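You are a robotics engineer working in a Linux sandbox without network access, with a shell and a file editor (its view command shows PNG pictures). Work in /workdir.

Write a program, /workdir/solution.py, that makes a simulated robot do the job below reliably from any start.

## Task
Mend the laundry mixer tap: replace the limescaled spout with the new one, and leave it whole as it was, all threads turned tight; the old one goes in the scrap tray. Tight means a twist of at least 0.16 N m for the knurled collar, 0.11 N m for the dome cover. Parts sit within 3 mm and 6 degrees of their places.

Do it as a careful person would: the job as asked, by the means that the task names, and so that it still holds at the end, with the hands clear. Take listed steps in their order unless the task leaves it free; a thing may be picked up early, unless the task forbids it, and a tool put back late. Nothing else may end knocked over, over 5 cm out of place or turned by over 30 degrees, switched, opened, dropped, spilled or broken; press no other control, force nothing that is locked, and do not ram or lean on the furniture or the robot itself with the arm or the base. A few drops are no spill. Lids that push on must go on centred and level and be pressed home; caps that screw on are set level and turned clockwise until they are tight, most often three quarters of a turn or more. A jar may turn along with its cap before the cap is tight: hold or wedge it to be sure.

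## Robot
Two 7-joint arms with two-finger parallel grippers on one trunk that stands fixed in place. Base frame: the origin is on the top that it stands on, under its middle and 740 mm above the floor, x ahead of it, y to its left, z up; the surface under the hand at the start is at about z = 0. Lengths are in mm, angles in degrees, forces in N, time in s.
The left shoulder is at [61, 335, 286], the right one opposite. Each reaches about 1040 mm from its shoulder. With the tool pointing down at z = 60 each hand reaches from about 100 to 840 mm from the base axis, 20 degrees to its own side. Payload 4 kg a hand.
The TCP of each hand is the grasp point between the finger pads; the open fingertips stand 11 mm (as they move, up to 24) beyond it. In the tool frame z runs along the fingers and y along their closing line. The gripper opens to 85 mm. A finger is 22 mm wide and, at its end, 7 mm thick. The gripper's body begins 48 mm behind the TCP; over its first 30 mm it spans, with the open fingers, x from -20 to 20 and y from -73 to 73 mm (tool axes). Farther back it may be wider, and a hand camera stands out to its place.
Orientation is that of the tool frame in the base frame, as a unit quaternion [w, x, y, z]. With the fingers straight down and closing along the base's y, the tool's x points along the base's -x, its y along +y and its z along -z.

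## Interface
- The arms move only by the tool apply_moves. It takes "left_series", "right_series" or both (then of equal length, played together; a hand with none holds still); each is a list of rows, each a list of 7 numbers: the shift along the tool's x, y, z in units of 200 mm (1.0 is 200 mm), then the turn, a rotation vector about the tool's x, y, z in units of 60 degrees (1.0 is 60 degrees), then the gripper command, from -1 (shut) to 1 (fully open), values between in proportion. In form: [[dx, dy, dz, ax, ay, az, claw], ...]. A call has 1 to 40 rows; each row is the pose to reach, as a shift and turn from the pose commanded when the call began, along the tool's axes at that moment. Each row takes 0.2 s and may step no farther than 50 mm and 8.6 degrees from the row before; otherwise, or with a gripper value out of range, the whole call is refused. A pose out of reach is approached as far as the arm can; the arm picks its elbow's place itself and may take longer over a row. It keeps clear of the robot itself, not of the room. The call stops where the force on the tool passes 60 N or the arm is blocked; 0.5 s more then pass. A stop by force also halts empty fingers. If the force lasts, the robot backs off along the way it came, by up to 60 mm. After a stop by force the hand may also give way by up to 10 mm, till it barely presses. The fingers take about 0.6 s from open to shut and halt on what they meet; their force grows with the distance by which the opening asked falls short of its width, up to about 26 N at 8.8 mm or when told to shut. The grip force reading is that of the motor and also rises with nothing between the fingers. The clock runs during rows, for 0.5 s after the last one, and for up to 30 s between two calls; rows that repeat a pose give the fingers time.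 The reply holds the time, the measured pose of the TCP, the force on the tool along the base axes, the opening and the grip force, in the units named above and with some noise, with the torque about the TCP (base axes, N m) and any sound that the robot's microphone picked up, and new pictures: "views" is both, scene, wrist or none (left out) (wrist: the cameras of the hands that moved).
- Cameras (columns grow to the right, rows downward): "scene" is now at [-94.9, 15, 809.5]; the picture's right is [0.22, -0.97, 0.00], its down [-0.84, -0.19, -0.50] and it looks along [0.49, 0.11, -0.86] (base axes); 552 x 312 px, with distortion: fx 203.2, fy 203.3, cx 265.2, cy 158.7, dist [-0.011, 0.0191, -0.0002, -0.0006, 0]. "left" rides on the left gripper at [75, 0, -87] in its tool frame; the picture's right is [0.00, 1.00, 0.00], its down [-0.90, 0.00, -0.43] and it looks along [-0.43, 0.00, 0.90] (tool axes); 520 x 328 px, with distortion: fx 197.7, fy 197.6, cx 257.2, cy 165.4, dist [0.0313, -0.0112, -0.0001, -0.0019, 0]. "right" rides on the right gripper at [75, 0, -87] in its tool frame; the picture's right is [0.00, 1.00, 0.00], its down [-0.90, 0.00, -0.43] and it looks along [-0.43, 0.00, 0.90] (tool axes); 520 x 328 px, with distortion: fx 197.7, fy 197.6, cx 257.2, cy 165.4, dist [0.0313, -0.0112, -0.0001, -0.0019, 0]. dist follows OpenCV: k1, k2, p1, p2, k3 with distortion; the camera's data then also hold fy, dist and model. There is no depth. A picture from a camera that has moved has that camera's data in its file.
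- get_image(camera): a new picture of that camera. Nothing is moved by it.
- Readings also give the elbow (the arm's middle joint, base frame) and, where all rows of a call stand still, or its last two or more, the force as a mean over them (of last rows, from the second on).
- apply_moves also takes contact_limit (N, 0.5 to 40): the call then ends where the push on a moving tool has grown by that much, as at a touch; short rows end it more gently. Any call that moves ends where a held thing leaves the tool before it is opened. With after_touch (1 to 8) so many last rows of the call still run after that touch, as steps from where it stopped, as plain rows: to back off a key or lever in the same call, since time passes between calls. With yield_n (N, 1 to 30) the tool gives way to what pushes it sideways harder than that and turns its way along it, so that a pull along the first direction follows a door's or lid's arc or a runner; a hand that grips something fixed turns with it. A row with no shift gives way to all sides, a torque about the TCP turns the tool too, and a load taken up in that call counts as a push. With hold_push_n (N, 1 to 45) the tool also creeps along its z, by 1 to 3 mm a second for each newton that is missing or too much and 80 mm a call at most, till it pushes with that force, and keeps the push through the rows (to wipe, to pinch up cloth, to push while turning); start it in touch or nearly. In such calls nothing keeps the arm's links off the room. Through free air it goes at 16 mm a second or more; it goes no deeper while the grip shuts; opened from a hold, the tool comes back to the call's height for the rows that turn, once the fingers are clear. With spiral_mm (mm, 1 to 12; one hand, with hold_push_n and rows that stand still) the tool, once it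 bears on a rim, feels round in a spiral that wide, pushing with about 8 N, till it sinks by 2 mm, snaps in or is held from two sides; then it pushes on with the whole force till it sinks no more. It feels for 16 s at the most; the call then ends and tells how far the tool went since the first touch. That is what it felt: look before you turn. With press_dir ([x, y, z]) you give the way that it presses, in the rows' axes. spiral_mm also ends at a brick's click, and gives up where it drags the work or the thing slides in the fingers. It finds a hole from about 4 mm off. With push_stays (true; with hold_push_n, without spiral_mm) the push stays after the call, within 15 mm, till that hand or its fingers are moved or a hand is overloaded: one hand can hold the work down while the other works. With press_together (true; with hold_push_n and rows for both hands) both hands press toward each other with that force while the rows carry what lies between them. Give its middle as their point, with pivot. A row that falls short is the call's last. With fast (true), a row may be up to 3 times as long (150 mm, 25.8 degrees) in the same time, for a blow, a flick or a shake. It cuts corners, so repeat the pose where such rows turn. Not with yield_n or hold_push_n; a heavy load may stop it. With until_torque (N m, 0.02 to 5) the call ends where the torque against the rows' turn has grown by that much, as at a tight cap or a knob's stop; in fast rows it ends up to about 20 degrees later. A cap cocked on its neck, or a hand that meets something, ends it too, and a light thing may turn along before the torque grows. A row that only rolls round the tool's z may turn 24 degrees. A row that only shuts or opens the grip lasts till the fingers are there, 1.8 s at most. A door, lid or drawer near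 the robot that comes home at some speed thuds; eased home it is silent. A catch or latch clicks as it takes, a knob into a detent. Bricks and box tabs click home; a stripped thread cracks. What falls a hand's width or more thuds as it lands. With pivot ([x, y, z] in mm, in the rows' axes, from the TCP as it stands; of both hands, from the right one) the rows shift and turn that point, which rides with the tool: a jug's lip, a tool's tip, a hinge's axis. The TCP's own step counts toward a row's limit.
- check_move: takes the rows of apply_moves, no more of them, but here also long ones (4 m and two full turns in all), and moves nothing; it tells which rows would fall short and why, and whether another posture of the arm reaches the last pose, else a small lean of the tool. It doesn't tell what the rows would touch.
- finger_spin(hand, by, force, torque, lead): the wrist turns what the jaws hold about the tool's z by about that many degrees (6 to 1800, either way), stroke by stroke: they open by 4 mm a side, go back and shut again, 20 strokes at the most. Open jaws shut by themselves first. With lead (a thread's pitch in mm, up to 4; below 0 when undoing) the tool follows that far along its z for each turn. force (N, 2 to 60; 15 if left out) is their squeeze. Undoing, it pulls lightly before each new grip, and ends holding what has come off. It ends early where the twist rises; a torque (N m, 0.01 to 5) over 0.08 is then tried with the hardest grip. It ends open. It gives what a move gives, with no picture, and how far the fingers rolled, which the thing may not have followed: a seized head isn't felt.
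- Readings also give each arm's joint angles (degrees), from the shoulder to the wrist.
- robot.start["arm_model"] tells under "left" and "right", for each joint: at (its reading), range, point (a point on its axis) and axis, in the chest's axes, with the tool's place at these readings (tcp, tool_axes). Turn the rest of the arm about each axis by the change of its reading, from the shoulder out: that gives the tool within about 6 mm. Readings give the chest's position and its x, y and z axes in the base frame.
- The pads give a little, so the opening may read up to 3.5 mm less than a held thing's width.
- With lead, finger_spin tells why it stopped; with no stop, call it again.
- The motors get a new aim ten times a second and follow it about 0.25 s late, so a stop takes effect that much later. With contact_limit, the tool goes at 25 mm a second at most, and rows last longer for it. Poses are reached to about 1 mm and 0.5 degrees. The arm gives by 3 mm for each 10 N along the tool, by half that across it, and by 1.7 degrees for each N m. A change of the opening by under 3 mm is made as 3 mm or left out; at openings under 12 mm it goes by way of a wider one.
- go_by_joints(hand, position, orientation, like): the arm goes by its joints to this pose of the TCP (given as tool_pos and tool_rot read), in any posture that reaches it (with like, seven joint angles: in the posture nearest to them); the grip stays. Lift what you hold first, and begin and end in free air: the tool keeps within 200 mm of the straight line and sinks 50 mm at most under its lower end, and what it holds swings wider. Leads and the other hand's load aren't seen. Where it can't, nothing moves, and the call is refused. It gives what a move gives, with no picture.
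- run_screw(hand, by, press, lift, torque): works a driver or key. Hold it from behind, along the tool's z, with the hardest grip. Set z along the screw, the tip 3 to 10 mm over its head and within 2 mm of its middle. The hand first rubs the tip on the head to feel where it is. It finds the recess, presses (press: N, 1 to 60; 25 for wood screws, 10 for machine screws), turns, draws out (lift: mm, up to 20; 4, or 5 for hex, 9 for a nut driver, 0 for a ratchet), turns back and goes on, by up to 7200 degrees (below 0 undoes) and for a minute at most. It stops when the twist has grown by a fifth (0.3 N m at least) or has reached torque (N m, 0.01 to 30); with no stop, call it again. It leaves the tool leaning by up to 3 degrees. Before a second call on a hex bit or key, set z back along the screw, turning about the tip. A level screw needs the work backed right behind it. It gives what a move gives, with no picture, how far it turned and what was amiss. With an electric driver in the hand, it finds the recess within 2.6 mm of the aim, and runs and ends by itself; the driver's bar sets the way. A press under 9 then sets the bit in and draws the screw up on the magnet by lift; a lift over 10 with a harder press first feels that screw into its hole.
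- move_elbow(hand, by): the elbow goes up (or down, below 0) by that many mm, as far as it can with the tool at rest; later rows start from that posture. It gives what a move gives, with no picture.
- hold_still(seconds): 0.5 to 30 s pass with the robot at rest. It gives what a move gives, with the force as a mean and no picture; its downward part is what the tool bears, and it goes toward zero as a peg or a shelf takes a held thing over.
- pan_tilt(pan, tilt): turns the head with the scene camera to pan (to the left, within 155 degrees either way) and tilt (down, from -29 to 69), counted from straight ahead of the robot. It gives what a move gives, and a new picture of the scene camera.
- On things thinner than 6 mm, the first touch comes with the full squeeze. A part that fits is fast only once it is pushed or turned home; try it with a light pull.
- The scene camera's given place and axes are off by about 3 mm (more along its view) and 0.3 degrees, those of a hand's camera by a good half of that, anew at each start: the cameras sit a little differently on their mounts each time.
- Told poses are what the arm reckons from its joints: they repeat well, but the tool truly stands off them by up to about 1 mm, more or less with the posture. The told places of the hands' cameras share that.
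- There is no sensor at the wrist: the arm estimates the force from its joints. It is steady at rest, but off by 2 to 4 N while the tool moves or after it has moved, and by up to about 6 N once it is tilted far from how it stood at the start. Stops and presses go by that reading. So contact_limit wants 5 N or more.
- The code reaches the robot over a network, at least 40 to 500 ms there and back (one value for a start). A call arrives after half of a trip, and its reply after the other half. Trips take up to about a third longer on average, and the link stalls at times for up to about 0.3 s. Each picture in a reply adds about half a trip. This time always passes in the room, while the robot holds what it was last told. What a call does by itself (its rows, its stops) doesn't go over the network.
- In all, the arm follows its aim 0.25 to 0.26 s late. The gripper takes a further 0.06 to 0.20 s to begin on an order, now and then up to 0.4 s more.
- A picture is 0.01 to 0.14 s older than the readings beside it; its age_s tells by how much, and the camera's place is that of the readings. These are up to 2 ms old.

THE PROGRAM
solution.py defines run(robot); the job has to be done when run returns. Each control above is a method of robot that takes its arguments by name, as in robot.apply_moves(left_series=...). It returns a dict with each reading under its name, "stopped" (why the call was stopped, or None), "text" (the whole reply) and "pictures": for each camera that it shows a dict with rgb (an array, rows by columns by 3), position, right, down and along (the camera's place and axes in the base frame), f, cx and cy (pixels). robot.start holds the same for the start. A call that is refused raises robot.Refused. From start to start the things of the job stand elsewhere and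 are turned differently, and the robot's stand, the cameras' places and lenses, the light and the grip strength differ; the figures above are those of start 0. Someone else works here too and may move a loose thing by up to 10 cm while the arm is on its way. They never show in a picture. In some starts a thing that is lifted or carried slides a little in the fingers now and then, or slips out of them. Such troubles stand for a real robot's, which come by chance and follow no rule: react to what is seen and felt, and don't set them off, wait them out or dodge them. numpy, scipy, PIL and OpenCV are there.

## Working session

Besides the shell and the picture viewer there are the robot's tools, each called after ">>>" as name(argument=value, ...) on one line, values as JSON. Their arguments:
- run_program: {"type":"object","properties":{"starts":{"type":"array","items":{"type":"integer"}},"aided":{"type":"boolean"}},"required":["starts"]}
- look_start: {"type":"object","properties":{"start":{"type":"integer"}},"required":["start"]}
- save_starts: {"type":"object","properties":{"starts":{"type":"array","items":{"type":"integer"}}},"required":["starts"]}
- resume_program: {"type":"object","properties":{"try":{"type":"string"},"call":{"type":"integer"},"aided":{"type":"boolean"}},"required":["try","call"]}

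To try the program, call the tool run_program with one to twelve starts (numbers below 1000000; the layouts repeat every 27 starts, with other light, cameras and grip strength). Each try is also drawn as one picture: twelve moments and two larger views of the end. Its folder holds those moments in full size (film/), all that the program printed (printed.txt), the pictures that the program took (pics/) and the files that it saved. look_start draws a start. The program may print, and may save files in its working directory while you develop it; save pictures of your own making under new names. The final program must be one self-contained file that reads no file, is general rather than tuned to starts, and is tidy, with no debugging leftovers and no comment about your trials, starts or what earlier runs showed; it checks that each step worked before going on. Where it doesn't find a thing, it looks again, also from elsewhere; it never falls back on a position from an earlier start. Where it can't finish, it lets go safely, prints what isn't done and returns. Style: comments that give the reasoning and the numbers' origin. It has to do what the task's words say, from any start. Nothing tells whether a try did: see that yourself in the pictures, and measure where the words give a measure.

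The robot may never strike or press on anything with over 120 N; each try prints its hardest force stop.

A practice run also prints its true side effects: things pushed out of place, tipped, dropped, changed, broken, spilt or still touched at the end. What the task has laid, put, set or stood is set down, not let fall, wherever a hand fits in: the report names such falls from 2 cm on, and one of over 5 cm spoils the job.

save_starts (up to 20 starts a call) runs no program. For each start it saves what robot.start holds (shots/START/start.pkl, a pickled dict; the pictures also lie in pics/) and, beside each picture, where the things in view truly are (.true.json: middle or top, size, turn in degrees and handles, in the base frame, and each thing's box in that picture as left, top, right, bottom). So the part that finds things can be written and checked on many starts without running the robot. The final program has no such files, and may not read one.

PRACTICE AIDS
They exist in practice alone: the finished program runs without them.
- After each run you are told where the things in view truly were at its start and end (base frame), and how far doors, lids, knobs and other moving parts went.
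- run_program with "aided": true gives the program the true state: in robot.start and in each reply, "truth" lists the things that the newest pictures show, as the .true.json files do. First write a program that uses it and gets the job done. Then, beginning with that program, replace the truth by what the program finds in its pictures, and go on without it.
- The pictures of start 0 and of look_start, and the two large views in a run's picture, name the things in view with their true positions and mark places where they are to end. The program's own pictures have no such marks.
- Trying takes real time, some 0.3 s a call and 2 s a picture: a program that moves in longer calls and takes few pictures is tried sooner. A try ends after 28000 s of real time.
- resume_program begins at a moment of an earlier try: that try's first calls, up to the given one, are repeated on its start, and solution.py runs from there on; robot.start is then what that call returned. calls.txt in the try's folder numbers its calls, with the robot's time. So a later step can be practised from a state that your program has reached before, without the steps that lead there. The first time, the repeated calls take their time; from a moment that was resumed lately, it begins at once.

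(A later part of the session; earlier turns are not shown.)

```bash
cd /workdir; cat src/a_head.py src/b_view.py
```

```text
"""Mend the laundry mixer tap.

The tap is a stack on one upright axis: from the top a snap-on handle, a screwed dome cover, a
screwed collar, a loose glide ring and the spout's sleeve. The program takes the four small parts
off and lays them on free spots, puts the old spout in the tray, slides the new one on, and builds
the stack up again. Things are found by matching their outlines to edges in the pictures; heights
and tightness are felt. Whatever slips out of the fingers is sought, set upright and taken again.

Lengths are in mm, angles in degrees, forces in N. The table top is z = 0. Sizes of the tap and its
parts are measured on the things themselves; those of the robot come from its description.
"""
import contextlib
import functools
import itertools
from dataclasses import dataclass

import cv2
import numpy as np
from scipy.spatial.transform import Rotation

UP = np.array([0.0, 0.0, 1.0])
CAMERA_OFFSET = 75.0    # of a hand's camera, along the tool's x
WRIST = 310.0           # from the TCP back to the wrist joint, by the arm's model
PLATE_TOP = 50.0        # the tap stands in the middle of a plate of 150 x 210
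SLEEVE = 52.0           # length of a spout's sleeve
SLEEVE_ON_TAP = 78.5    # height of a seated spout's lower rim
SLEEVE_ON_STAND = 20.0
STEM_TOP = 189.0        # the square stem is the top of the bare tap
TRAY_FLOOR = 4.0        # the tray is 270 x 160 with walls 28 high
PITCH = 1.3             # of both threads
CLEAR_Z = 250.0         # a TCP this high has its fingertips above the handle, which ends at 210
LOOK_Z = 300.0          # and this high above the standing leaflet, which ends at 265
SPOUT_Z = 260.0         # a spout carried this high has its sleeve 20 above the stem
PLAY = 22.0             # by how much the jaws stand wider than what they come down round
SLIDE = 9.0             # how far a thing may have slid in the fingers and still count as seated


class Trouble(Exception):
    """A step did not work."""


class Lost(Trouble):
    """A thing is no longer where it was, and has to be sought round the given place."""

    def __init__(self, text, near):
        super().__init__(text)
        self.near = near


# ---------------------------------------------------------------- geometry

def wrap(angle):
    return (angle + 180.0) % 360.0 - 180.0


def along(heading):
    a = np.radians(heading)
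    return np.array([np.cos(a), np.sin(a), 0.0])


def heading_of(v):
    return float(np.degrees(np.arctan2(v[1], v[0])))


def at(xy, z):
    return np.array([xy[0], xy[1], z], float)


def apart(a, b):
    """Distance as seen from above."""
    return np.linalg.norm((a - b)[..., :2], axis=-1)


def best(options):
    """The option whose first item, its merit, is highest."""
    return max(options, key=lambda option: option[0])


def turned(rotvec):
    return Rotation.from_rotvec(rotvec, degrees=True).as_matrix()


def rotvec_of(R):
    return Rotation.from_matrix(R).as_rotvec(degrees=True)


def tip_length(opening):
    """How far the fingertips stand beyond the TCP: they swing on links of 57 mm, from 11 when open to 24."""
    return np.sqrt(57.15 ** 2 - (opening / 2 - 5.3) ** 2) - 32.2


@dataclass
class Pose:
    p: np.ndarray
    R: np.ndarray

    @staticmethod
    def level(p, heading=0.0):
        return Pose(np.asarray(p, float), turned(heading * UP))

    def __matmul__(self, other):
        return Pose(self.p + self.R @ other.p, self.R @ other.R)

    def inverse(self):
        return Pose(-self.R.T @ self.p, self.R.T)

    def place(self, points):
        return self.p + np.asarray(points, float) @ self.R.T

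    def raised_to(self, z):
        return Pose(at(self.p, z), self.R)

    def shifted(self, by):
        return Pose(self.p + by, self.R)

    def spun(self, angle):
        """Turned on the spot about the vertical."""
        return Pose(self.p, turned(angle * UP) @ self.R)

    @property
    def heading(self):
        return heading_of(self.R[:, 0])

    @property
    def tilt(self):
        return float(np.degrees(np.arccos(np.clip(self.R[2, 2], -1, 1))))

    @property
    def rest(self):
        """Height and attitude alone, without place and heading."""
        return Pose(self.p * UP, self.spun(-self.heading).R)


def flat(z):
    return Pose.level(z * UP)


def tool_axes(heading, lean=(0, 0, 0)):
    """The tool pointing down with its camera toward the heading, then leaned by a rotation vector."""
    x = along(heading)
    return np.column_stack([x, np.cross(-UP, x), -UP]) @ turned(lean)


def heading_and_lean(R):
    """The inverse of tool_axes."""
    axis = np.cross(-UP, R[:, 2])
    size = np.linalg.norm(axis)
    lean = axis / max(size, 1e-9) * np.degrees(np.arctan2(size, -R[2, 2]))
    upright = turned(-lean) @ R
    return heading_of(upright[:, 0]), upright.T @ lean


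def hand(p, heading, lean=(0, 0, 0)):
    return Pose(np.asarray(p, float), tool_axes(heading, lean))


def camera_over(p, z, heading):
    """The tool pose that has the camera straight above p, where a wrong height does not shift what it sees."""
    return hand(at(p, z) - CAMERA_OFFSET * along(heading), heading)


# ---------------------------------------------------------------- pictures

# Brightness, red over green and green over blue. On logarithms the last two hardly change in a shadow.
CHANNELS = np.float32([[1 / 3, 1.5, 0], [1 / 3, -1.5, 1.5], [1 / 3, 0, -1.5]])


class View:
    """A picture with its camera. The mount corrects the camera's told place: a shift and a turn in its own axes."""

    def __init__(self, picture, opening=None, mount=(0.0,) * 6):
        self.picture, self.mount = picture, np.asarray(mount)
        self.axes = np.array([picture["right"], picture["down"], picture["along"]], float)
        self.position = np.array(picture["position"], float)
        self.rgb = cv2.GaussianBlur(np.asarray(picture["rgb"], np.float32), (0, 0), 0.7)
        self.plain = (self.rgb + 15) @ CHANNELS     # 15 grey levels keep the grain of dark areas from counting
        self.colour = np.log(self.rgb + 15) @ CHANNELS
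        self.clear = np.zeros(self.rgb.shape[:2], np.float32)
        self.clear[3:-3, 3:-3] = 1
        if opening is not None:     # a hand's camera has the fingers and the palm in the lower half of its picture
            rows, columns = np.indices(self.clear.shape)
            beside = abs(columns - picture["cx"]) > 0.75 * opening - 2
            self.clear[(rows > picture["cy"] + 18) & beside | (rows > picture["cy"] + 115)] = 0

    def project(self, points, mount=None):
        """Array indices (column, row) of points; the told centre counts from a pixel's corner, hence the 0.5."""
        mount = self.mount if mount is None else mount
        local = ((points - self.position) @ self.axes.T - mount[:3]) @ turned(mount[3:])
        x, y = np.moveaxis(local[..., :2] / np.maximum(local[..., 2:], 1.0), -1, 0)
        pic = self.picture
        k1, k2, p1, p2, k3 = pic.get("dist", np.zeros(5))
        r2 = np.minimum(x * x + y * y, 3.0)     # beyond the picture's corners the polynomial would fold back
        radial = 1 + r2 * (k1 + r2 * (k2 + r2 * k3))
        u = x * radial + 2 * p1 * x * y + p2 * (r2 + 2 * x * x)
        v = y * radial + 2 * p2 * x * y + p1 * (r2 + 2 * y * y)
        return np.stack([u * pic["f"] + pic["cx"], v * pic.get("fy", pic["f"]) + pic["cy"]], -1) - 0.5

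    @staticmethod
    def read(image, pixels):
        where = np.clip(np.atleast_3d(pixels.T).T, -9, 9999).astype(np.float32)
        values = cv2.remap(image, where, None, cv2.INTER_LINEAR)
        return values.reshape(pixels.shape[:-1] + image.shape[2:])

    def sees(self, pixels):
        return self.read(self.clear, pixels) > 0.99


class Chart:
    """A level square grid on which pictures are laid, so that shapes at its height have their true size."""

    def __init__(self, centre, radius, cell):
        self.cell, self.half = cell, int(radius / cell)
        steps = cell * np.arange(-self.half, self.half + 1)
        self.points = at(centre, 0) + np.stack(np.meshgrid(steps, steps, [0.0], indexing="ij"), -1)[:, :, 0]

    def lay(self, view, image, z):
        pixels = view.project(self.points + z * UP)
        return view.read(image, pixels), view.sees(pixels)

    def blend(self, views, image_of, z):
        laid = [self.lay(view, image_of(view), z) for view in views]
        return sum(values * seen for values, seen in laid) / np.maximum(sum(seen for _, seen in laid), 1)

    def edges(self, views, z):
        """Edges as complex numbers of twice their direction, so that light on dark counts like dark on light.

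        A step of 5 % a cell counts half and no step more than 1: chrome's highlights must not outweigh its rim.
        """
        total, count = 0j, 0
        for view in views:
            colour, seen = self.lay(view, view.colour, z)
            dx, dy = (cv2.Sobel(colour, cv2.CV_32F, *order) / 8 for order in ((0, 1), (1, 0)))
            slope = dx + 1j * dy
            seen = cv2.erode(seen.astype(np.uint8), np.ones((3, 3)))
            total = total + seen * (slope ** 2).sum(-1) / ((abs(slope) ** 2).sum(-1) + 0.05 ** 2)
            count = count + seen
        return (total / np.maximum(count, 1)).astype(np.complex64)

    def peaks(self, scores, headings, count):
        """The best places, at least 20 mm apart, in one chart of scores for each heading."""
        top, which = scores.max(0), scores.argmax(0)
        for _ in range(count):
            index = np.unravel_index(top.argmax(), top.shape)
            yield float(top[index]), Pose.level(self.points[index], headings[which[index]])
            top = np.where(apart(self.points, self.points[index]) < 20, -1.0, top)

    def box_means(self, values, length, width, heading):
        reach = int(np.hypot(length, width) / 2 / self.cell) + 1
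        x, y = self.cell * (np.indices((2 * reach + 1,) * 2) - reach)
        c, s, _ = along(heading)
        inside = np.minimum(length / 2 - abs(c * x + s * y), width / 2 - abs(c * y - s * x))
        box = np.clip(inside / self.cell + 0.5, 0, 1)
        return cv2.filter2D(values.astype(np.float32), -1, box / box.sum(), borderType=cv2.BORDER_CONSTANT)


# An outline is a function of the eye's place in a thing's own frame. It gives the edges that show
# from there as an array of samples, each a point and the edge's direction at it.

def rim(radius, z, count=40):
    outward = np.array([along(a) for a in np.arange(count) * 360 / count])
    return np.stack([radius * outward + z * UP, np.cross(UP, outward)], 1)


def facing(samples, eye):
    """Which samples of a rim lie on the side of its wall that is turned to the eye."""
    points = samples[:, 0, :2]
    return points @ eye[:2] > (points ** 2).sum(1)


def line(a, b, count):
    a, b = np.array(a, float), np.array(b, float)
    points = a + np.outer((np.arange(count) + 0.5) / count, b - a)
    return np.stack([points, np.tile((b - a) / np.linalg.norm(b - a), (count, 1))], 1)


def oblong(half_x, half_y, z, count, trim=0):
    corners = [(half_x * x, half_y * y, z) for x, y in ((1, 1), (-1, 1), (-1, -1), (1, -1))]
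    return np.concatenate([line(corners[k - 1], corners[k], count)[trim:count - trim] for k in range(4)])


def rod(a, b, radii, eye, count):
    """The two sides of a rod; radii is one number, or one for each axis if the rod is flat."""
    axis = line(a, b, count)
    side = np.cross(axis[:, 1], eye - axis[:, 0]) * radii
    side = radii * side / np.linalg.norm(side, axis=1, keepdims=True)
    return np.concatenate([axis + sign * np.stack([side, 0 * side], 1) for sign in (1, -1)])


def band(outer, inner, height, eye):
    """A matt ring from above: where a wall shows, the edge against the ground is at its foot."""
    outside, inside = rim(outer, height), rim(inner, height)
    outside[facing(outside, eye), 0, 2] = 0
    inside[~facing(inside, eye), 0, 2] = 0
    return np.concatenate([outside, inside])


def drum(radius, height, eye):
    """A cylinder from its side."""
    rims = np.concatenate([rim(radius, 0), rim(radius, height)])
    return np.concatenate([rims[facing(rims, eye)], rod((0, 0, 0), (0, 0, height), radius, eye, int(height / 5))])


def search(views, outline, centre, radius, rests, headings=(0,), cell=2.0, count=1):
    """Try an outline at every place round the centre, in each rest and heading; the best (score, pose) come first.

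    Each sample reads the edges on a chart at its own height, so views from different places only
    agree on a pose whose height is right. A score of 1 means a clear edge at every sample.
    """
    shapes = [outline(rest.inverse().place(1e4 * UP)) @ rest.R.T + [rest.p, 0 * UP] for rest in rests]
    extent = max(apart(samples[:, 0], 0).max() for samples in shapes)
    chart, inner = Chart(centre, radius + extent + 2 * cell, cell), Chart(centre, radius, cell)
    edges_at = functools.cache(lambda z: chart.edges(views, z))
    size, found = 2 * inner.half + 1, []
    for rest, samples in zip(rests, shapes):
        scores = np.zeros((len(headings), size, size), np.float32)
        for score, heading in zip(scores, headings):
            points, tangents = np.moveaxis(samples @ turned(heading * UP).T, 1, 0)
            corners = np.round(points[:, :2] / cell).astype(int) + chart.half - inner.half
            levels = 2 * cell * np.round(points[:, 2] / (2 * cell))
            weights = -(tangents[:, 0] - 1j * tangents[:, 1]) ** 2
            for (i, j), z, weight in zip(corners, levels, (weights / abs(weights).sum()).astype(np.complex64)):
                score += (edges_at(z)[i:i + size, j:j + size] * weight).real
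        found += [(score, pose @ rest) for score, pose in inner.peaks(scores, headings, count)]
    return sorted(found, key=lambda option: -option[0])


def fit(views, outline, pose, spread, mount_spread=(0,) * 6, reaches=(3, 2, 1.5, 1.5)):
    """Draw an outline onto the nearest edges, to a fraction of a pixel.

    The spreads tell how far the pose (shift and turn, base axes) and the camera's mount may be off;
    0 holds a value. In each round the edges are sought within one of the reaches (pixels). Gives the
    pose, its support (the share of samples that end on an edge) and the change of the mount.
    """
    sigma = np.r_[spread, mount_spread].astype(float)
    free = np.flatnonzero(sigma)

    def posed(x):
        return Pose(pose.p + x[:3], turned(x[3:6]) @ pose.R)

    def pixels(view, x, points):
        return view.project(posed(x).place(points), view.mount + x[6:])

    x = np.zeros(12)
    for reach in reaches:
        rows, misses, strengths = [], [], []
        for view in views:
            points, tangents = np.moveaxis(outline(posed(x).inverse().place(view.position)), 1, 0)
            here = pixels(view, x, points)
            normal = (pixels(view, x, points + tangents) - here) @ [[0, 1], [-1, 0]]
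            normal /= np.maximum(np.linalg.norm(normal, axis=1, keepdims=True), 1e-9)
            offsets = np.arange(-reach, reach + 0.01, 0.125)
            probes = here[:, None] + offsets[:, None] * normal[:, None]
            half = 0.6 * normal[:, None]
            before, after = view.read(view.plain, probes - half), view.read(view.plain, probes + half)
            step = np.linalg.norm(after - before, axis=-1) / np.maximum(after[..., :1].mean(1), 15)
            peak = (step * np.exp(-0.5 * (offsets / (1.5 * reach)) ** 2)).argmax(1)
            strength = step[np.arange(len(peak)), peak] * (abs(offsets[peak]) < reach)
            slopes = [((pixels(view, x + 0.1 * np.eye(12)[k], points) - here) * normal).sum(1) / 0.1 for k in free]
            seen = view.sees(here)
            rows.append(np.transpose(slopes)[seen])
            misses.append(offsets[peak][seen])
            strengths.append(strength[seen])
        J, miss, strength = map(np.concatenate, (rows, misses, strengths))
        trust = strength ** 2 / (strength ** 2 + 0.08 ** 2)     # wood grain makes steps of well under 8 %
        prior, change = 1 / sigma[free] ** 2, np.zeros(len(free))
        for _ in range(5):      # least squares in which samples that caught a foreign edge lose their weight
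            weight = trust / (1 + ((miss - J @ change) / (0.4 * reach)) ** 2)
            change = np.linalg.solve((J.T * weight) @ J + np.diag(prior), (J.T * weight) @ miss - prior * x[free])
        x[free] += change
    support = (trust * (abs(miss - J @ change) < 1.0)).sum() / max(len(miss), 20)
    return posed(x), float(support), x[6:]
```

```bash
cd /workdir; cat src/b_things.py
```

```text
# ---------------------------------------------------------------- the things
# A part's own frame has its origin in the middle of its lower rim and x along its lever or tube.
# Upright chrome walls mirror the table and show no edge, so chrome outlines keep to the faces' rims.

def steep(eye):
    """Whether the eye sees a face of the thing rather than its side."""
    return abs(eye[2]) > 0.7 * np.hypot(eye[0], eye[1])


def plate_outline(_eye):
    return oblong(74.7, 104.7, PLATE_TOP, 30)


def screwed_plate_outline(eye):
    screws = [rim(3.7, PLATE_TOP + 0.5, 12) + [[x, y, 0], 0 * UP] for x in (-55, 55) for y in (-75, 75)]
    return np.concatenate([plate_outline(eye), *screws])


def stem_outline(_eye):
    return oblong(4.5, 4.5, STEM_TOP, 8, trim=1)


def sleeve_outline(eye):
    if not steep(eye):
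        return drum(23.8, SLEEVE, eye)
    near = SLEEVE * (eye[2] > 0)
    return np.concatenate([rim(23.8, near), rim(20.2, near)])


def bore_outline(_eye):
    """The sleeve's lower rim, seen down its bore."""
    return rim(20.5, 0)


def tube_outline(eye, radius=8.7):
    """The tube is 21 thick, but in chrome only 17.4 of that show."""
    return rod((35, 0, 31.4), (140, 0, 63.5), radius, eye, 30)


def spout_outline(eye, radius=8.7):
    outlet = [] if steep(eye) else [rod((160, 0, 58), (169, 0, 34), radius, eye, 5)]
    return np.concatenate([sleeve_outline(eye), tube_outline(eye, radius), *outlet])


def handle_outline(eye):
    """The hub has a red and a blue dot on its top and the square socket below."""
    lever = rod((25, 0, 23.5), (97, 0, 37.5), np.array([2.5, 8.3, 2.5]), eye, 18)
    if not steep(eye):
        return np.concatenate([drum(22.5, 26, eye), lever])
    end = line((98, -7, 38.5), (98, 7, 38.5), 6)
    if eye[2] < 0:
        return np.concatenate([rim(22.5, 0), oblong(4.8, 4.8, 0, 3), lever, end])
    dots = [rim(2.7, 27, 8) + [[6.3, y, 0], 0 * UP] for y in (-5.1, 5.1)]
    return np.concatenate([rim(22, 23)[3:-2], *dots, lever, end])


def dome_outline(eye):
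    if not steep(eye):
        return np.concatenate([drum(24, 13, eye), rim(12, 18, 12)])
    return np.concatenate([rim(20.7, 14.5), rim(12.3, 17.5)] if eye[2] > 0 else [rim(24, 0), rim(19.5, 0), rim(12, 18)])


def collar_outline(eye):
    return band(23.7, 19.5, 12, eye)


def ring_outline(eye):
    return band(25, 20.5, 8, eye)


TUBE_MIDDLE = np.array([65.0, 0.0, 40.5])       # on the tube's axis, near a spout's centre of mass


def tube_grip(roll):
    """A spout taken by its tube, with the camera over the sleeve.

    The tube is round, so the hand may roll about it to gain reach. It lies 9 mm beyond the TCP, on the pads.
    """
    R = tool_axes(180) @ turned(roll * np.array([0.956, 0.0, 0.292]))
    return Pose(TUBE_MIDDLE - 9 * R[:, 2], R)


@dataclass(eq=False)
class Thing:
    name: str
    outline: object
    grip: Pose          # the tool's pose in the thing's frame when it is taken for work
    width: float        # between the pads in that grip
    length: int         # how far its lever or tube stands out; 0 if it is round
    height: float
    lies: tuple         # pitch and roll of the ways it can lie on a flat top, the upright one first
    pinch: tuple        # a place for the fingers that leaves room for the other hand's grip
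    girth: tuple        # its width there, and by how much that varies with its lie
    seat: float         # height of its lower rim on the tap
    turns: int = 0      # of its thread

    @property
    def grip_z(self):
        return self.grip.p[2]

    def depth(self, R):
        """How far its lowest point is below its origin in this attitude."""
        return -(self.outline(R.T @ [0, 1e4, 0])[:, 0] @ R[2]).min()

    def rests(self, grounds=(0,), leans=(0,)):
        """Its lies on grounds of these heights, with one end raised or lowered by these angles."""
        attitudes = [turned([0, pitch + lean, 0]) @ turned([roll, 0, 0]) for pitch, roll in self.lies for lean in leans]
        rests = [Pose((z + self.depth(R)) * UP, R) for R in attitudes for z in grounds]
        return rests + [flat(SLEEVE_ON_STAND)] * (self is NEW_SPOUT)

    def any_rests(self):
        """Where it may end after a fall: on or against the table, the stand or the plate; a spout also on the tap."""
        rests = self.rests((0, 25, PLATE_TOP), (0, -13, 13) if self.length else (0, 30))
        if self not in PARTS:
            rests += [flat(SLEEVE_ON_TAP)]
            rests += [Pose(z * UP, turned([0, pitch, 0])) for z in (110, 125, 140, 155) for pitch in (8, 22)]
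        return rests

    def lie(self, pose, ground=0.0):
        """The plain rest that a pose is within 7 mm and 8 degrees of, or None."""
        rests = self.rests([ground])
        return next((rest for rest in rests if abs(rest.p[2] - pose.p[2]) < 7 and rest.R[2] @ pose.R[2] > 0.99), None)

    def holds(self, overturned):
        """Places for the fingers on it as it lies, the best first, each with its width and that width's slack.

        They lie along a rising lever or tube. A ring in a corner can still be taken by its wall.
        """
        first = np.array(self.pinch if overturned or self in PARTS else TUBE_MIDDLE)
        shifts = [0] + [shift for shift in (-18, 20, 40, 60) if 0 < first[0] + shift < 0.8 * self.length]
        walls = [(first + [0, y, 0], 7, 5) for y in (-22, 22) if self in (COLLAR, RING) and not overturned]
        return [(first + shift * np.array([0.97, 0, 0.25]), *self.girth) for shift in shifts] + walls

    def support(self, views, pose, end_hidden=False):
        """The round end is much the same in all things, so a lever or tube has to show by itself as well."""
        def piece(eye, far):
            samples = self.outline(eye)
            return samples[(apart(samples[:, 0], 0) > 26) == far]

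        return min(fit(views, functools.partial(piece, far=far), pose, [1, 1, 1, 0, 0, 0], reaches=(2, 1.5))[1]
                   for far in {end_hidden, bool(self.length)})


def small_part(name, outline, width, height, margin, seat, turns=0, lies=((0, 0),)):
    """A round part is taken by its wall, with the fingertips a margin above its lower rim and what lies below."""
    grip = hand((margin + tip_length(width)) * UP, 90)
    return Thing(name, outline, grip, width, 0, height, lies, (0, 0, height / 2), (width, 3.5), seat, turns)


def new_or_old_spout(name, radius):
    lies = ((12, 0), (5, 90), (5, -90), (-8, 180))
    outline = functools.partial(spout_outline, radius=radius)
    return Thing(name, outline, tube_grip(0), 21, 182, 78, lies, (112, 0, 55), (21, 3.5), SLEEVE_ON_TAP)


HANDLE = Thing("handle", handle_outline, hand((4 + tip_length(45)) * UP, 180), 45, 98, 40,
               lies=((0, 0), (8, 90), (8, -90), (-6, 180)), pinch=(58, 0, 30), girth=(11, 9), seat=171)
DOME = small_part("dome cover", dome_outline, 48, 18, 2.0, seat=151, turns=2, lies=((0, 0), (0, 180)))
COLLAR = small_part("collar", collar_outline, 47, 12, 1.5, seat=139, turns=3)
RING = small_part("glide ring", ring_outline, 50, 8, 1.2, seat=130.5)
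PARTS = (HANDLE, DOME, COLLAR, RING)
OLD_SPOUT, NEW_SPOUT = new_or_old_spout("old spout", 10.5), new_or_old_spout("new spout", 8.7)


def warmth(view):
    return view.colour[..., 1] + view.colour[..., 2]


def redness(view):
    """1 on the tray, whose red over green is at least 0.75 where that of wood is below 0.55."""
    return np.clip((view.colour[..., 1] - 0.55 - 0.5 * view.colour[..., 2]) / 0.2, 0, 1)


def woodness(view):
    """1 on the table, which is the warmest large area whatever the light; grey things are 0.65 less warm."""
    table = np.percentile(warmth(view)[(view.clear > 0) & (redness(view) == 0) & (view.rgb[..., 0] > 60)], 90)
    share = 1 - (table - warmth(view)) / 0.65
    glare = np.clip((view.rgb[..., 0] - 235) / 15, 0, 1)      # sunlit wood burns out and loses its colour
    return np.maximum(np.clip((share - 0.35) / 0.3, 0, 1), glare) * (1 - redness(view))


def yellowness(view):
    return view.colour[..., 2]


def brightness(view):
    return view.colour[..., 0]


def shown(views, image_of, pose, points):
    """The mean of an image at some points of a thing."""
    values = []
    for view in views:
        pixels = view.project(pose.place(points))
        values.append(view.read(image_of(view), pixels)[view.sees(pixels)])
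    values = np.concatenate(values)
    return float(values.mean()) if len(values) else 0.0


def stands_out(views, pose, inside, around):
    """How well a grey thing with wood round it is seen here; this tells it from the leaflet's drawings."""
    grey = 1 - shown(views, woodness, pose, inside) - shown(views, redness, pose, inside)
    return grey * shown(views, woodness, pose, around)


def colour_suits(views, thing, pose):
    """Against wood the collar's wall is 0.4 yellower and the ring's 0.55 darker; chrome is neither."""
    wall, ground = rim(22, 10)[:, 0], rim(36, 0)[:, 0]
    yellower, brighter = (shown(views, image_of, pose, wall) - shown(views, image_of, pose, ground)
                          for image_of in (yellowness, brightness))
    seen = COLLAR if yellower > 0.15 else RING if brighter < -0.18 else DOME
    return seen is thing or bool(thing.length and seen is not COLLAR)


# Each finder's bound lies about midway between the scores of the right thing and of a wrong one.

def find_plate(views):
    border = plate_outline(None)[:, 0]
    found = search(views, plate_outline, (400, 0), 450, [flat(0)], np.arange(0, 180, 4), cell=5.0, count=12)
    score, pose = best((score * stands_out(views, pose, border * [0.8, 0.85, 1], border * [1.25, 1.15, 1]), pose)
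                       for score, pose in found)
    LOG('PLATE', round(score, 2), pose)
    return pose if score > 0.25 else None


def find_tray(views, centre, radius):
    chart, headings = Chart(centre, radius + 160, 4.0), np.arange(0, 180, 3)
    evidence = chart.blend(views, lambda view: redness(view) - 0.5 * woodness(view), 18)
    scores = np.array([chart.box_means(evidence, 270, 160, heading) for heading in headings])
    score, pose = next(chart.peaks(scores, headings, 1))
    LOG('TRAY', round(score, 2), pose)
    return pose.raised_to(TRAY_FLOOR) if score > 0.4 and apart(pose.p, at(centre, 0)) < radius + 20 else None


def find_stand(views, centre, radius):
    """The new spout on its wooden stand."""
    tube = line((40, 0, 43), (130, 0, 70), 10)[:, 0]
    board = np.concatenate([line((30, y, 0), (130, y, 0), 10)[:, 0] for y in (-30, 30)])
    found = search(views, spout_outline, centre, radius, [flat(SLEEVE_ON_STAND)], np.arange(0, 360, 4), 2.5, 6)
    score, pose = best((score * (0.4 + 0.6 * stands_out(views, pose, tube, board)), pose) for score, pose in found)
    LOG('SPOUT', round(score, 2), pose)
    return pose if score > 0.35 else None


def find_again(view, thing, pose):
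    """The exact pose of a thing in a close picture, or None if it no longer lies within 10 mm of the given one.

    The search goes farther than that, since a thing that has been moved a little still half fits its old place.
    """
    headings = pose.heading + (np.arange(-6, 7, 2) if thing.length else np.zeros(1))
    samples = thing.outline(pose.inverse().place(view.position))
    _, found = search([view], lambda _eye: samples, pose.p, 40, [pose.rest], headings, cell=1.0)[0]
    found, support, _ = fit([view], thing.outline, found, [2, 2, 0, 0, 0, 3 * bool(thing.length)])
    LOG('NADIR', thing.name, round(support, 2), found)
    return found if support > 0.45 and apart(found.p, pose.p) < 10 else None
```

```bash
cd /workdir; cat src/c_arm.py; sed -n 1,260p src/d_job.py
```

```text
# ---------------------------------------------------------------- one arm

class Arm:
    """Moves in the base frame. The pose last commanded is kept as aim, heading and lean.

    The heading is not wrapped: the last joint turns 175 degrees either way from the bearing, the
    direction from the shoulder to the tool, so the way round to a new heading matters.
    """

    def __init__(self, robot, side):
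        self.robot, self.side = robot, side
        self.sign = 1 if side == "left" else -1
        self.shoulder = np.array([61.0, 335.0 * self.sign, 286.0])
        self.holding = None                         # the opening at which it took what it holds
        self.mount, self.axis = np.zeros(6), None   # its camera's correction, and the tap's axis as it sees it
        self.read(robot.start)
        self.claw = min(1.0, self.opening / 42.5 - 1)
        self.take_bearings()

    def read(self, reply):
        def get(key):
            return np.array(reply[f"{self.side}_{key}"], float)

        w, x, y, z = get("tool_rot")
        self.R = Rotation.from_quat([x, y, z, w]).as_matrix()
        self.pos, self.force, self.moment = get("tool_pos"), get("ft_force"), get("moment")
        self.joints, self.opening, self.text = get("joint angles"), float(get("opening")), reply["text"]

    def adopt(self):
        """Take the measured pose as the commanded one, as the robot does after a stop."""
        self.aim = self.pos.copy()
        heading, self.lean = heading_and_lean(self.R)
        self.heading += wrap(heading - self.heading)

    def take_bearings(self):
        self.heading = self.bearing(self.pos) - self.sign * self.joints[6]
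        self.adopt()

    def check_hold(self):
        if self.holding and (self.opening < max(self.holding - 5, 1.5) or "left the tool" in self.text):
            self.holding = None
            raise Lost("it slipped out of the fingers", self.pos)

    @property
    def pose(self):
        return Pose(self.pos, self.R)

    @property
    def sideways(self):
        return np.linalg.norm(self.lean) > 40

    def bearing(self, p):
        return heading_of(p - self.shoulder)

    def unwound(self, pose):
        heading, lean = heading_and_lean(pose.R)
        bearing = self.bearing(pose.p)
        return pose.p, bearing + wrap(heading - bearing), lean

    def roll(self, pose):
        return abs(self.unwound(pose)[1] - self.bearing(pose.p))

    def trespass(self, p):
        """How far a place lies within 300 mm of the other arm's shoulder. The robot stops at about 150 from it."""
        return np.maximum(300 - apart(p, self.shoulder * [1, -1, 1]), 0)

    def strain(self, pose):
        """0 for an easy pose, infinite out of reach. The wrist gets from 245 to 730 mm away from the shoulder."""
        span = np.linalg.norm(pose.p - WRIST * pose.R[:, 2] - self.shoulder)
        strain = abs(span - 480) / 240 + (self.roll(pose) / 160) ** 3 + (self.trespass(pose.p) / 100) ** 3
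        return strain if 256 < span < 715 else np.inf

    def within_reach(self, p):
        """The nearest place at that height which a tool pointing down reaches, away from the arm's own foot."""
        farthest = np.sqrt(710 ** 2 - (p[2] + WRIST - self.shoulder[2]) ** 2)
        return at(self.shoulder, p[2]) + np.clip(apart(p, self.shoulder), 220, farthest) * along(self.bearing(p))

    def reachable(self, pose):
        return pose if np.isfinite(self.strain(pose)) else Pose(self.within_reach(pose.p), pose.R)

    def reaches(self, route):
        """Whether the robot itself says that it can follow these poses."""
        stations = [(self.aim, self.heading, self.lean)]
        for pose in route:
            last, goal = stations[-1], self.unwound(pose)
            n = int(abs(goal[1] - last[1]) // 60) + 1
            stations += [self._between(last, goal, k / n) for k in range(1, n + 1)]
        try:
            return "fall short" not in self.robot.check_move(**self._rows(stations[1:]))["text"]
        except self.robot.Refused:
            return False

    @staticmethod
    def _between(a, b, share):
        return tuple(u + share * (v - u) for u, v in zip(a, b))

    def _rows(self, stations):
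        back, rows, turn = tool_axes(self.heading, self.lean).T, [], np.zeros(3)
        for p, heading, lean in stations:
            last, turn = turn, rotvec_of(back @ tool_axes(heading, lean))
            if np.linalg.norm(turn - last) > 180:       # past half a turn the rotation vector has to keep its way round
                turn *= 1 - 360 / np.linalg.norm(turn)
            rows.append([*(back @ (p - self.aim) / 200), *(turn / 60), self.claw])
        return {self.side + "_series": rows}

    def _play(self, stations, **options):
        reply = self.robot.apply_moves(**self._rows(stations), **options)
        self.read(reply)
        start, (self.aim, self.heading, self.lean) = self.aim, stations[-1]
        stop = reply["stopped"] or ("out of reach" if "out of reach" in self.text else None)
        way = self.aim - start
        if stop and "on the row's line" in self.text and way @ way > 0.01:
            self.aim = start + way * ((self.pos - start) @ way) / (way @ way)
        elif stop:
            self.adopt()
        self.check_hold()
        return stop

    def move(self, p=None, heading=None, lean=None, step=35.0, turn=8.0, **options):
        """A straight move in rows of at most step mm and turn degrees. Gives why it stopped early, or None."""
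        start = (self.aim, self.heading, self.lean)
        goal = tuple(old if new is None else new for old, new in zip(start, (p, heading, lean)))
        angle = abs(goal[1] - self.heading) + np.linalg.norm(goal[2] - self.lean)
        n = max(1, int(np.ceil(max(np.linalg.norm(goal[0] - self.aim) / step, angle / turn))))
        speeds = np.r_[0.3, 0.7, np.ones(n - 1), 0.7, 0.3] if step > 15 and n > 1 else np.ones(n)
        stations = [self._between(start, goal, share) for share in np.cumsum(speeds) / speeds.sum()]
        per_call = int(min(40, 170 * n / max(angle, 1.0)))      # a row's rotation vector has to stay under 180
        for k in range(0, len(stations), per_call):
            stop = self._play(stations[k:k + per_call], **options)
            if stop:
                return stop
        return None

    def go(self, pose):
        stop = self.move(*self.unwound(pose))
        if stop:
            raise Trouble(f"the {self.side} arm did not arrive: {stop}")
        self.aim = self.aim + 0.15 * (self.pos - self.aim)      # so that the kept aim cannot drift from the robot's

    def rise(self, z):
        """Straight up, and toward the shoulder only where the reach runs out, once the low things are passed."""
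        goal = self.reachable(Pose(at(self.aim, z), self.R)).p
        for p in [at(self.aim, min(z, 120))] * int(apart(goal, self.aim) > 0) + [goal]:
            if self.aim[2] < p[2] - 1 and self.move(p):
                raise Trouble(f"the {self.side} arm could not rise")

    def lift_elbow(self):
        """The elbow sinks sideways as the wrist turns to and fro; high up it is clear of the room."""
        if abs(self.joints[2]) > 45:
            self.read(self.robot.move_elbow(hand=self.side, by=250))
            self.check_hold()

    def travel(self, pose, z=CLEAR_Z):
        """Up to z, across, and down to the pose. A hand that comes from higher up crosses above the leaflet."""
        self.rise(z)
        self.lift_elbow()
        self.go(self.reachable(pose.raised_to(max(z, pose.p[2], min(self.aim[2], LOOK_Z)))))
        self.lift_elbow()
        if np.linalg.norm(pose.p - self.aim) > 1:
            self.go(pose)

    def swing(self, pose):
        """Turn the tool far by the joints, which keeps the elbow up. In one go it would sag more than is allowed."""
        start, end = (self.aim, self.heading, self.lean), self.unwound(pose)
        for share in (0, 0.5, 1):       # the first step only untwists the arm
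            tool = hand(*self._between(start, end, share))
            x, y, z, w = Rotation.from_matrix(tool.R).as_quat()
            like = [-self.sign * self.bearing(tool.p - WRIST * tool.R[:, 2]), 10, 0, 100, 0, 70, 0]
            goal = {"position": list(tool.p), "orientation": [w, x, y, z], "like": like}
            for _ in range(3):      # the robot's search for a way does not always find one
                with contextlib.suppress(self.robot.Refused):
                    self.read(self.robot.go_by_joints(hand=self.side, **goal))
                    break
            else:
                self.go(tool)
            self.take_bearings()
            self.check_hold()

    def line_up(self, pose):
        """Come down the last 8 mm to a pose, taking out on the way what the arm stands off sideways."""
        p, heading, lean = self.unwound(pose)
        self.move(p + 8 * UP, self.heading + wrap(heading - self.heading), lean, step=12)
        for above in (4.0, 0.0):
            self.move(p + above * UP - at(self.pos - self.aim, 0), step=12)

    def lower(self, z, step=2.0):
        """Down to z or till something bears, and gives the height. A brush stops a call too, so it tries again."""
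        for _ in range(12):
            before = self.pos[2]
            self.move(at(self.aim, z), step=step, contact_limit=7)
            self.aim[2], step = self.pos[2], min(step, 2.0)
            if self.pos[2] < z + 1 or before - self.pos[2] < 1:
                break
        return self.pos[2]

    def wriggle(self):
        """Feel round for the bore with a thing that bears on an edge."""
        self._play([(self.aim, self.heading, self.lean)] * 2, hold_push_n=10, spiral_mm=3,
                   press_dir=list(self.R.T @ -UP))
        self.adopt()

    def look(self):
        return View(self.robot.get_image(camera=self.side)["pictures"][self.side], self.opening, self.mount)

    def jaws(self, opening):
        self.holding = None
        self.claw = float(np.clip(opening / 42.5 - 1, -1, 1))
        self._play([(self.aim, self.heading, self.lean)])

    def grasp(self, width, slack=3.5):
        """Shut the jaws, and tell whether they hold something that wide; the pads give by up to 3.5 mm."""
        self.jaws(0)
        self.holding = self.opening if abs(self.opening - width) < slack else None
        return bool(self.holding)


# ---------------------------------------------------------------- room

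class Obstacle:
    """Something with a top, and a distance to it as seen from above."""

    def room(self, points, R, width=48):
        """What a hand leaves free beside it as it comes down to these points and shuts on something that wide."""
        discs = [(0, 0, -60, 45), (0, 0, -150, 45), (CAMERA_OFFSET, 0, -60, 30)]      # tool x, y, z, and radius
        for side in (-1, 1):    # fingertips, shut and open; then fingers and knuckles
            discs += [(x, side * (opening / 2 + 4), 25, 7) for x in (-5, 5) for opening in (width, width + PLAY)]
            discs += [(0, side * ((width + PLAY) / 2 + 15), -10, 14), (0, side * 53, -35, 22)]
        room = np.full(points.shape[:-1], 100.0)
        for *offset, radius in discs:
            centres = points + R @ offset
            room = np.where(centres[..., 2] < self.top + 5, np.minimum(room, self.distance(centres) - radius), room)
        return room


@dataclass
class Block(Obstacle):
    pose: Pose
    back: float
    front: float
    half_width: float
    top: float
    rounding: float = 0     # a margin all round

    def distance(self, points):
        local = (points - self.pose.p) @ turned(self.pose.heading * UP)
        dx = np.maximum(np.maximum(self.back - local[..., 0], local[..., 0] - self.front), 0)
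        return np.hypot(dx, np.maximum(abs(local[..., 1]) - self.half_width, 0)) - self.rounding


class Clutter(Obstacle):
    """All that is neither bare table nor a known thing. It is taken to be as high as the leaflet."""
    top = 270.0

    def __init__(self, views, centre, known):
        self.chart = Chart(centre, 600, 5.0)
        covered = self.chart.blend(views, woodness, 0) < 0.45
        covered &= np.min([block.distance(self.chart.points) for block in known], axis=0) > 30
        covered = cv2.morphologyEx(covered.astype(np.uint8), cv2.MORPH_OPEN, np.ones((4, 4)))
        self.distances = cv2.distanceTransform(1 - covered, cv2.DIST_L2, 5) * self.chart.cell

    def distance(self, points):
        cells = (points - self.chart.points[0, 0])[..., 1::-1] / self.chart.cell
        return View.read(self.distances, cells.reshape(-1, 2)).reshape(points.shape[:-1])


def footprint(thing, pose):
    return Block(pose, 0, max(0, thing.length - 20), 0, pose.p[2] + thing.height, rounding=25)


# ---------------------------------------------------------------- the job

class Job:
    def __init__(self, robot):
        self.robot = robot
        self.arms = [Arm(robot, "left"), Arm(robot, "right")]
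        self.arm = self.worker = self.arms[0]       # the arm over the table, and the one chosen for the small parts
        self.tap = self.tray = self.stand = self.clutter = None
        self.before = []                # pictures of the untouched scene
        self.screwed = {DOME, COLLAR}
        self.laid = {}                  # poses of the loose things
        self.load = None                # the thing that is carried, the rest to lay it in, and the grip
        self.stray = None               # where to seek the thing in work, while its pose is not known
        self.misses = []                # pinches that found nothing: the thing's place, the arm and its fingertips
        self.unfit = []                 # spots that turned out not to be free, or not to serve
        self.inverted = False           # whether the collar, whose faces look alike, was felt to be upside down

    def steps(self):
        return [("find the tap, the tray and the new spout", self.survey, None),
                *((f"take off the {part.name}", self.remove, part) for part in PARTS),
                ("put the old spout in the tray", self.scrap, OLD_SPOUT),
                ("fit the new spout", self.fit_spout, NEW_SPOUT),
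                *((f"put back the {part.name}", self.refit, part) for part in (RING, COLLAR, DOME)),
                ("set the spout straight and put back the handle", self.finish, HANDLE)]

    def insist(self, step, thing):
        """Do a step. After a trouble let go, find again what has strayed, and begin the step anew."""
        for attempt in range(10):
            try:
                if attempt:
                    self.let_go()
                if self.stray is not None:
                    self.recover(thing)
                step(thing)
                return True
            except (Trouble, self.robot.Refused) as trouble:
                print(f"{thing.name if thing else 'survey'}: {trouble}")
                LOG('TROUBLE', thing and thing.name, repr(trouble))
                if isinstance(trouble, Lost):
                    self.stray = trouble.near
        return False

    def let_go(self):
        for arm in self.arms:
            if arm.sideways:
                self.park(arm)
        if self.load and self.arm.holding:
            self.stray = self.lay_down(over=Clutter.top).p
        self.load = None
        self.arm.jaws(self.arm.opening + PLAY)
        self.arm.rise(LOOK_Z)

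    def withdraw(self):
        for _ in range(3):
            with contextlib.suppress(Trouble, self.robot.Refused):
                self.let_go()
                self.park(self.arm)
                return

    # ---- finding the way about

    def park(self, arm):
        """High at its own side, where the other arm has the 200 mm of room that the robot keeps."""
        place = np.array([300.0, 440.0 * arm.sign, 420.0])
        if arm.sideways:
            arm.swing(hand(place, arm.bearing(place)))
        else:
            arm.travel(hand(place, arm.bearing(place)), z=max(arm.aim[2], 330))

    def use(self, arm):
        if arm is not self.arm:
            self.park(self.arm)
        self.arm = arm
        if arm.axis is not None:
            self.tap = Pose(arm.axis, self.tap.R)
        return arm

    def circle(self, centre, z, turns=(-120, 0, 120), out=0):
        """Pictures from several headings, with the camera so far out from the centre."""
        arm, views = self.arm, []
        for heading in arm.bearing(centre) + np.array(turns) * (1 if arm.heading < arm.bearing(centre) else -1):
            pose = camera_over(centre + out * along(heading), z, heading)
            with contextlib.suppress(Trouble):      # a picture from short of its place serves as well
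                arm.travel(Pose(arm.within_reach(pose.p), pose.R), z if views or not out else LOOK_Z)
            views.append(arm.look())
        return views

    def look_with(self, place):
        """Take the arm that gets round a place most easily, with its fingers out of the picture's middle."""
        def effort(arm):
            return abs(apart(place, arm.shoulder) - 430) + 3 * arm.trespass(place) - 100 * (arm is self.arm)

        self.use(min(self.arms, key=effort)).jaws(85)
        return self.arm

    def surround(self, place):
        """A place from three sides, so that heights show and the tap hides nothing from all of them."""
        self.look_with(place)
        return self.circle(place, LOOK_Z, out=110)

    def places(self, near):
        """Where to look: near the given place, then all over the table. Each look covers 170 mm round it."""
        places = [at((x, y), 0) for x in (150, 400, 650) for y in range(-500, 501, 250)]
        return [np.clip(near, (120, -550, 0), (700, 550, 0))] + sorted(places, key=lambda p: apart(p, near))

    def hunt(self, name, find, near):
        for place in self.places(near):
            found = find(self.surround(place), place, 170)
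            if found is not None:
                return found
        raise Trouble(f"cannot find the {name}")

    def fit_plate(self, views, plate):
        """Seen from opposite headings, an error of the camera's mount shifts the plate both ways and so shows."""
        outline = screwed_plate_outline
        _, plate = search(views, outline, plate.p, 25, [flat(0)], plate.heading + np.arange(-6, 7), cell=1.5)[0]
        plate, support, mount = fit(views, outline, plate, [2, 2, 0, 0, 0, 1], [1.5, 1.5, 2.5, 0.2, 0.2, 0.2])
        LOG('FITPLATE', round(support, 2), plate, np.round(mount, 2))
        if support < 0.45:
            return None
        self.arm.mount += mount
        return plate

    def sight_stem(self):
        """The parts have about 1 mm of play, and each arm is off by as much: each has to see the axis for itself."""
        for z in (260, 240):
            if self.arm.axis is None:
                self.arm.jaws(85)
                views = self.circle(self.tap.p, z)
                self.fit_plate(views, self.tap)
                _, tap = search(views, stem_outline, self.tap.p, 6, [flat(0)], [self.tap.heading], cell=0.75)[0]
                tap, support, mount = fit(views, stem_outline, tap, [1, 1, 0, 0, 0, 0], [1, 1, 0, 0, 0, 0])
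                LOG('STEM', self.arm.side, round(support, 2), tap, np.round(mount, 2))
                if support > 0.55:
                    self.tap, self.arm.axis = tap, tap.p
                    self.arm.mount += mount
        if self.arm.axis is None:
            raise Trouble("cannot see the tap's stem")

    def overviews(self):
        yield View(self.robot.get_image(camera="scene")["pictures"]["scene"])
        for pan, tilt in ((0, 60), (35, 55), (-35, 55), (0, 40)):
            yield View(self.robot.pan_tilt(pan=pan, tilt=tilt)["pictures"]["scene"])

    def survey(self, _):
        for arm in self.arms:
            self.park(arm)
        for overview in self.overviews():
            plate = find_plate([overview])
            if plate is not None:
                self.arm = min(self.arms, key=lambda arm: apart(arm.shoulder, plate.p))
                self.before = self.circle(plate.p, 350, (-135, -45, 45, 135))
                plate = self.fit_plate(self.before, plate)
                if plate is not None:
                    break
                self.park(self.arm)
        else:
            raise Trouble("cannot find the tap")
        ends = plate.heading, plate.heading + 180      # lever and spout point along the plate's short side
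        _, handle = search(self.before, handle_outline, plate.p, 2, [flat(HANDLE.seat)], ends)[0]
        self.tap = Pose(plate.p, handle.R)
        LOG('TAP', round(_, 2), self.tap)
        views = self.before + [overview]
        self.tray = find_tray(views, self.tap.p, 450) or self.hunt("scrap tray", find_tray, self.tap.p)
        glimpse = find_stand(self.before, self.tap.p, 400) or find_stand([overview], self.tap.p, 400) or self.tap
        self.stand = self.laid[NEW_SPOUT] = self.hunt("new spout", find_stand, glimpse.place([50, 0, 0]))
        self.clutter = Clutter(views, self.tap.p, self.blocks())
        self.worker = min(self.arms, key=self.labour)
        LOG('WORKER', self.worker.side)

    def blocks(self, without=None):
        """The plate, the tap with its spout, the stand, the tray's floor and walls, and the loose things."""
        blocks = [Block(self.tap, -75, 75, 105, PLATE_TOP), Block(self.tap, -25, 25, 25, 210),
                  Block(self.tap, 0, 182, 12, 210), Block(self.stand, -45, 182, 40, 25),
                  Block(self.tray, -135, 135, 80, TRAY_FLOOR)]
        for side in (-1, 1):
            blocks += [Block(self.tray, 133 * side - 2, 133 * side + 2, 80, 28),
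                       Block(self.tray @ Pose.level([0, 78 * side, 0]), -135, 135, 2, 28)]
        blocks += [footprint(thing, pose) for thing, pose in self.laid.items() if thing is not without]
        return blocks + [self.clutter] * bool(self.clutter)

    def choose_spot(self, arm, thing, tool, blocks):
        """The cost and place of the best spot to lay a thing, with the tool's pose given from that place.

        The cost is the way from the tap in mm, plus surcharges for the ends of the arm's reach, the
        nearness of the robot's own trunk and other arm, a turned wrist, and less than 25 mm of room.
        """
        points = Chart(self.tap.p, 450, 10.0).points.reshape(-1, 3)
        points = points[(abs(apart(points, arm.shoulder) - 475) < 195) & (points[:, 0] > 100)]
        bearings = np.array([arm.bearing(p) for p in points])
        effort = (apart(points, self.tap.p) + 3 * np.maximum(abs(apart(points, arm.shoulder) - 470) - 120, 0)
                  + 3 * np.maximum(260 - apart(points, 0), 0) + 6 * arm.trespass(points))
        room = np.min([block.room(points + tool.p[2] * UP, tool_axes(heading))
                       for block in blocks for heading in range(0, 360, 45)], axis=0)
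        options = []
        for heading in range(0, 360, 30):
            origins = points - at(turned(heading * UP) @ tool.p, 0)
            free = np.min([room] + [block.distance(origins + r * along(heading)) - 30
                                    for block in blocks for r in range(0, thing.length, 42)], axis=0)
            turn = np.maximum(*(abs(wrap(heading + held.heading - bearings)) for held in (tool, thing.grip)))
            cost = effort + 0.3 * turn + 8 * np.maximum(25 - free, 0) + 1e4 * ((free < 3) | (turn > 100))
            options.append((-cost.min(), Pose.level(origins[cost.argmin()], heading)))
        gain, spot = best(options)
        return -gain, spot

    def labour(self, arm):
        """What it would cost this arm to take the handle and to lay out all four parts."""
```

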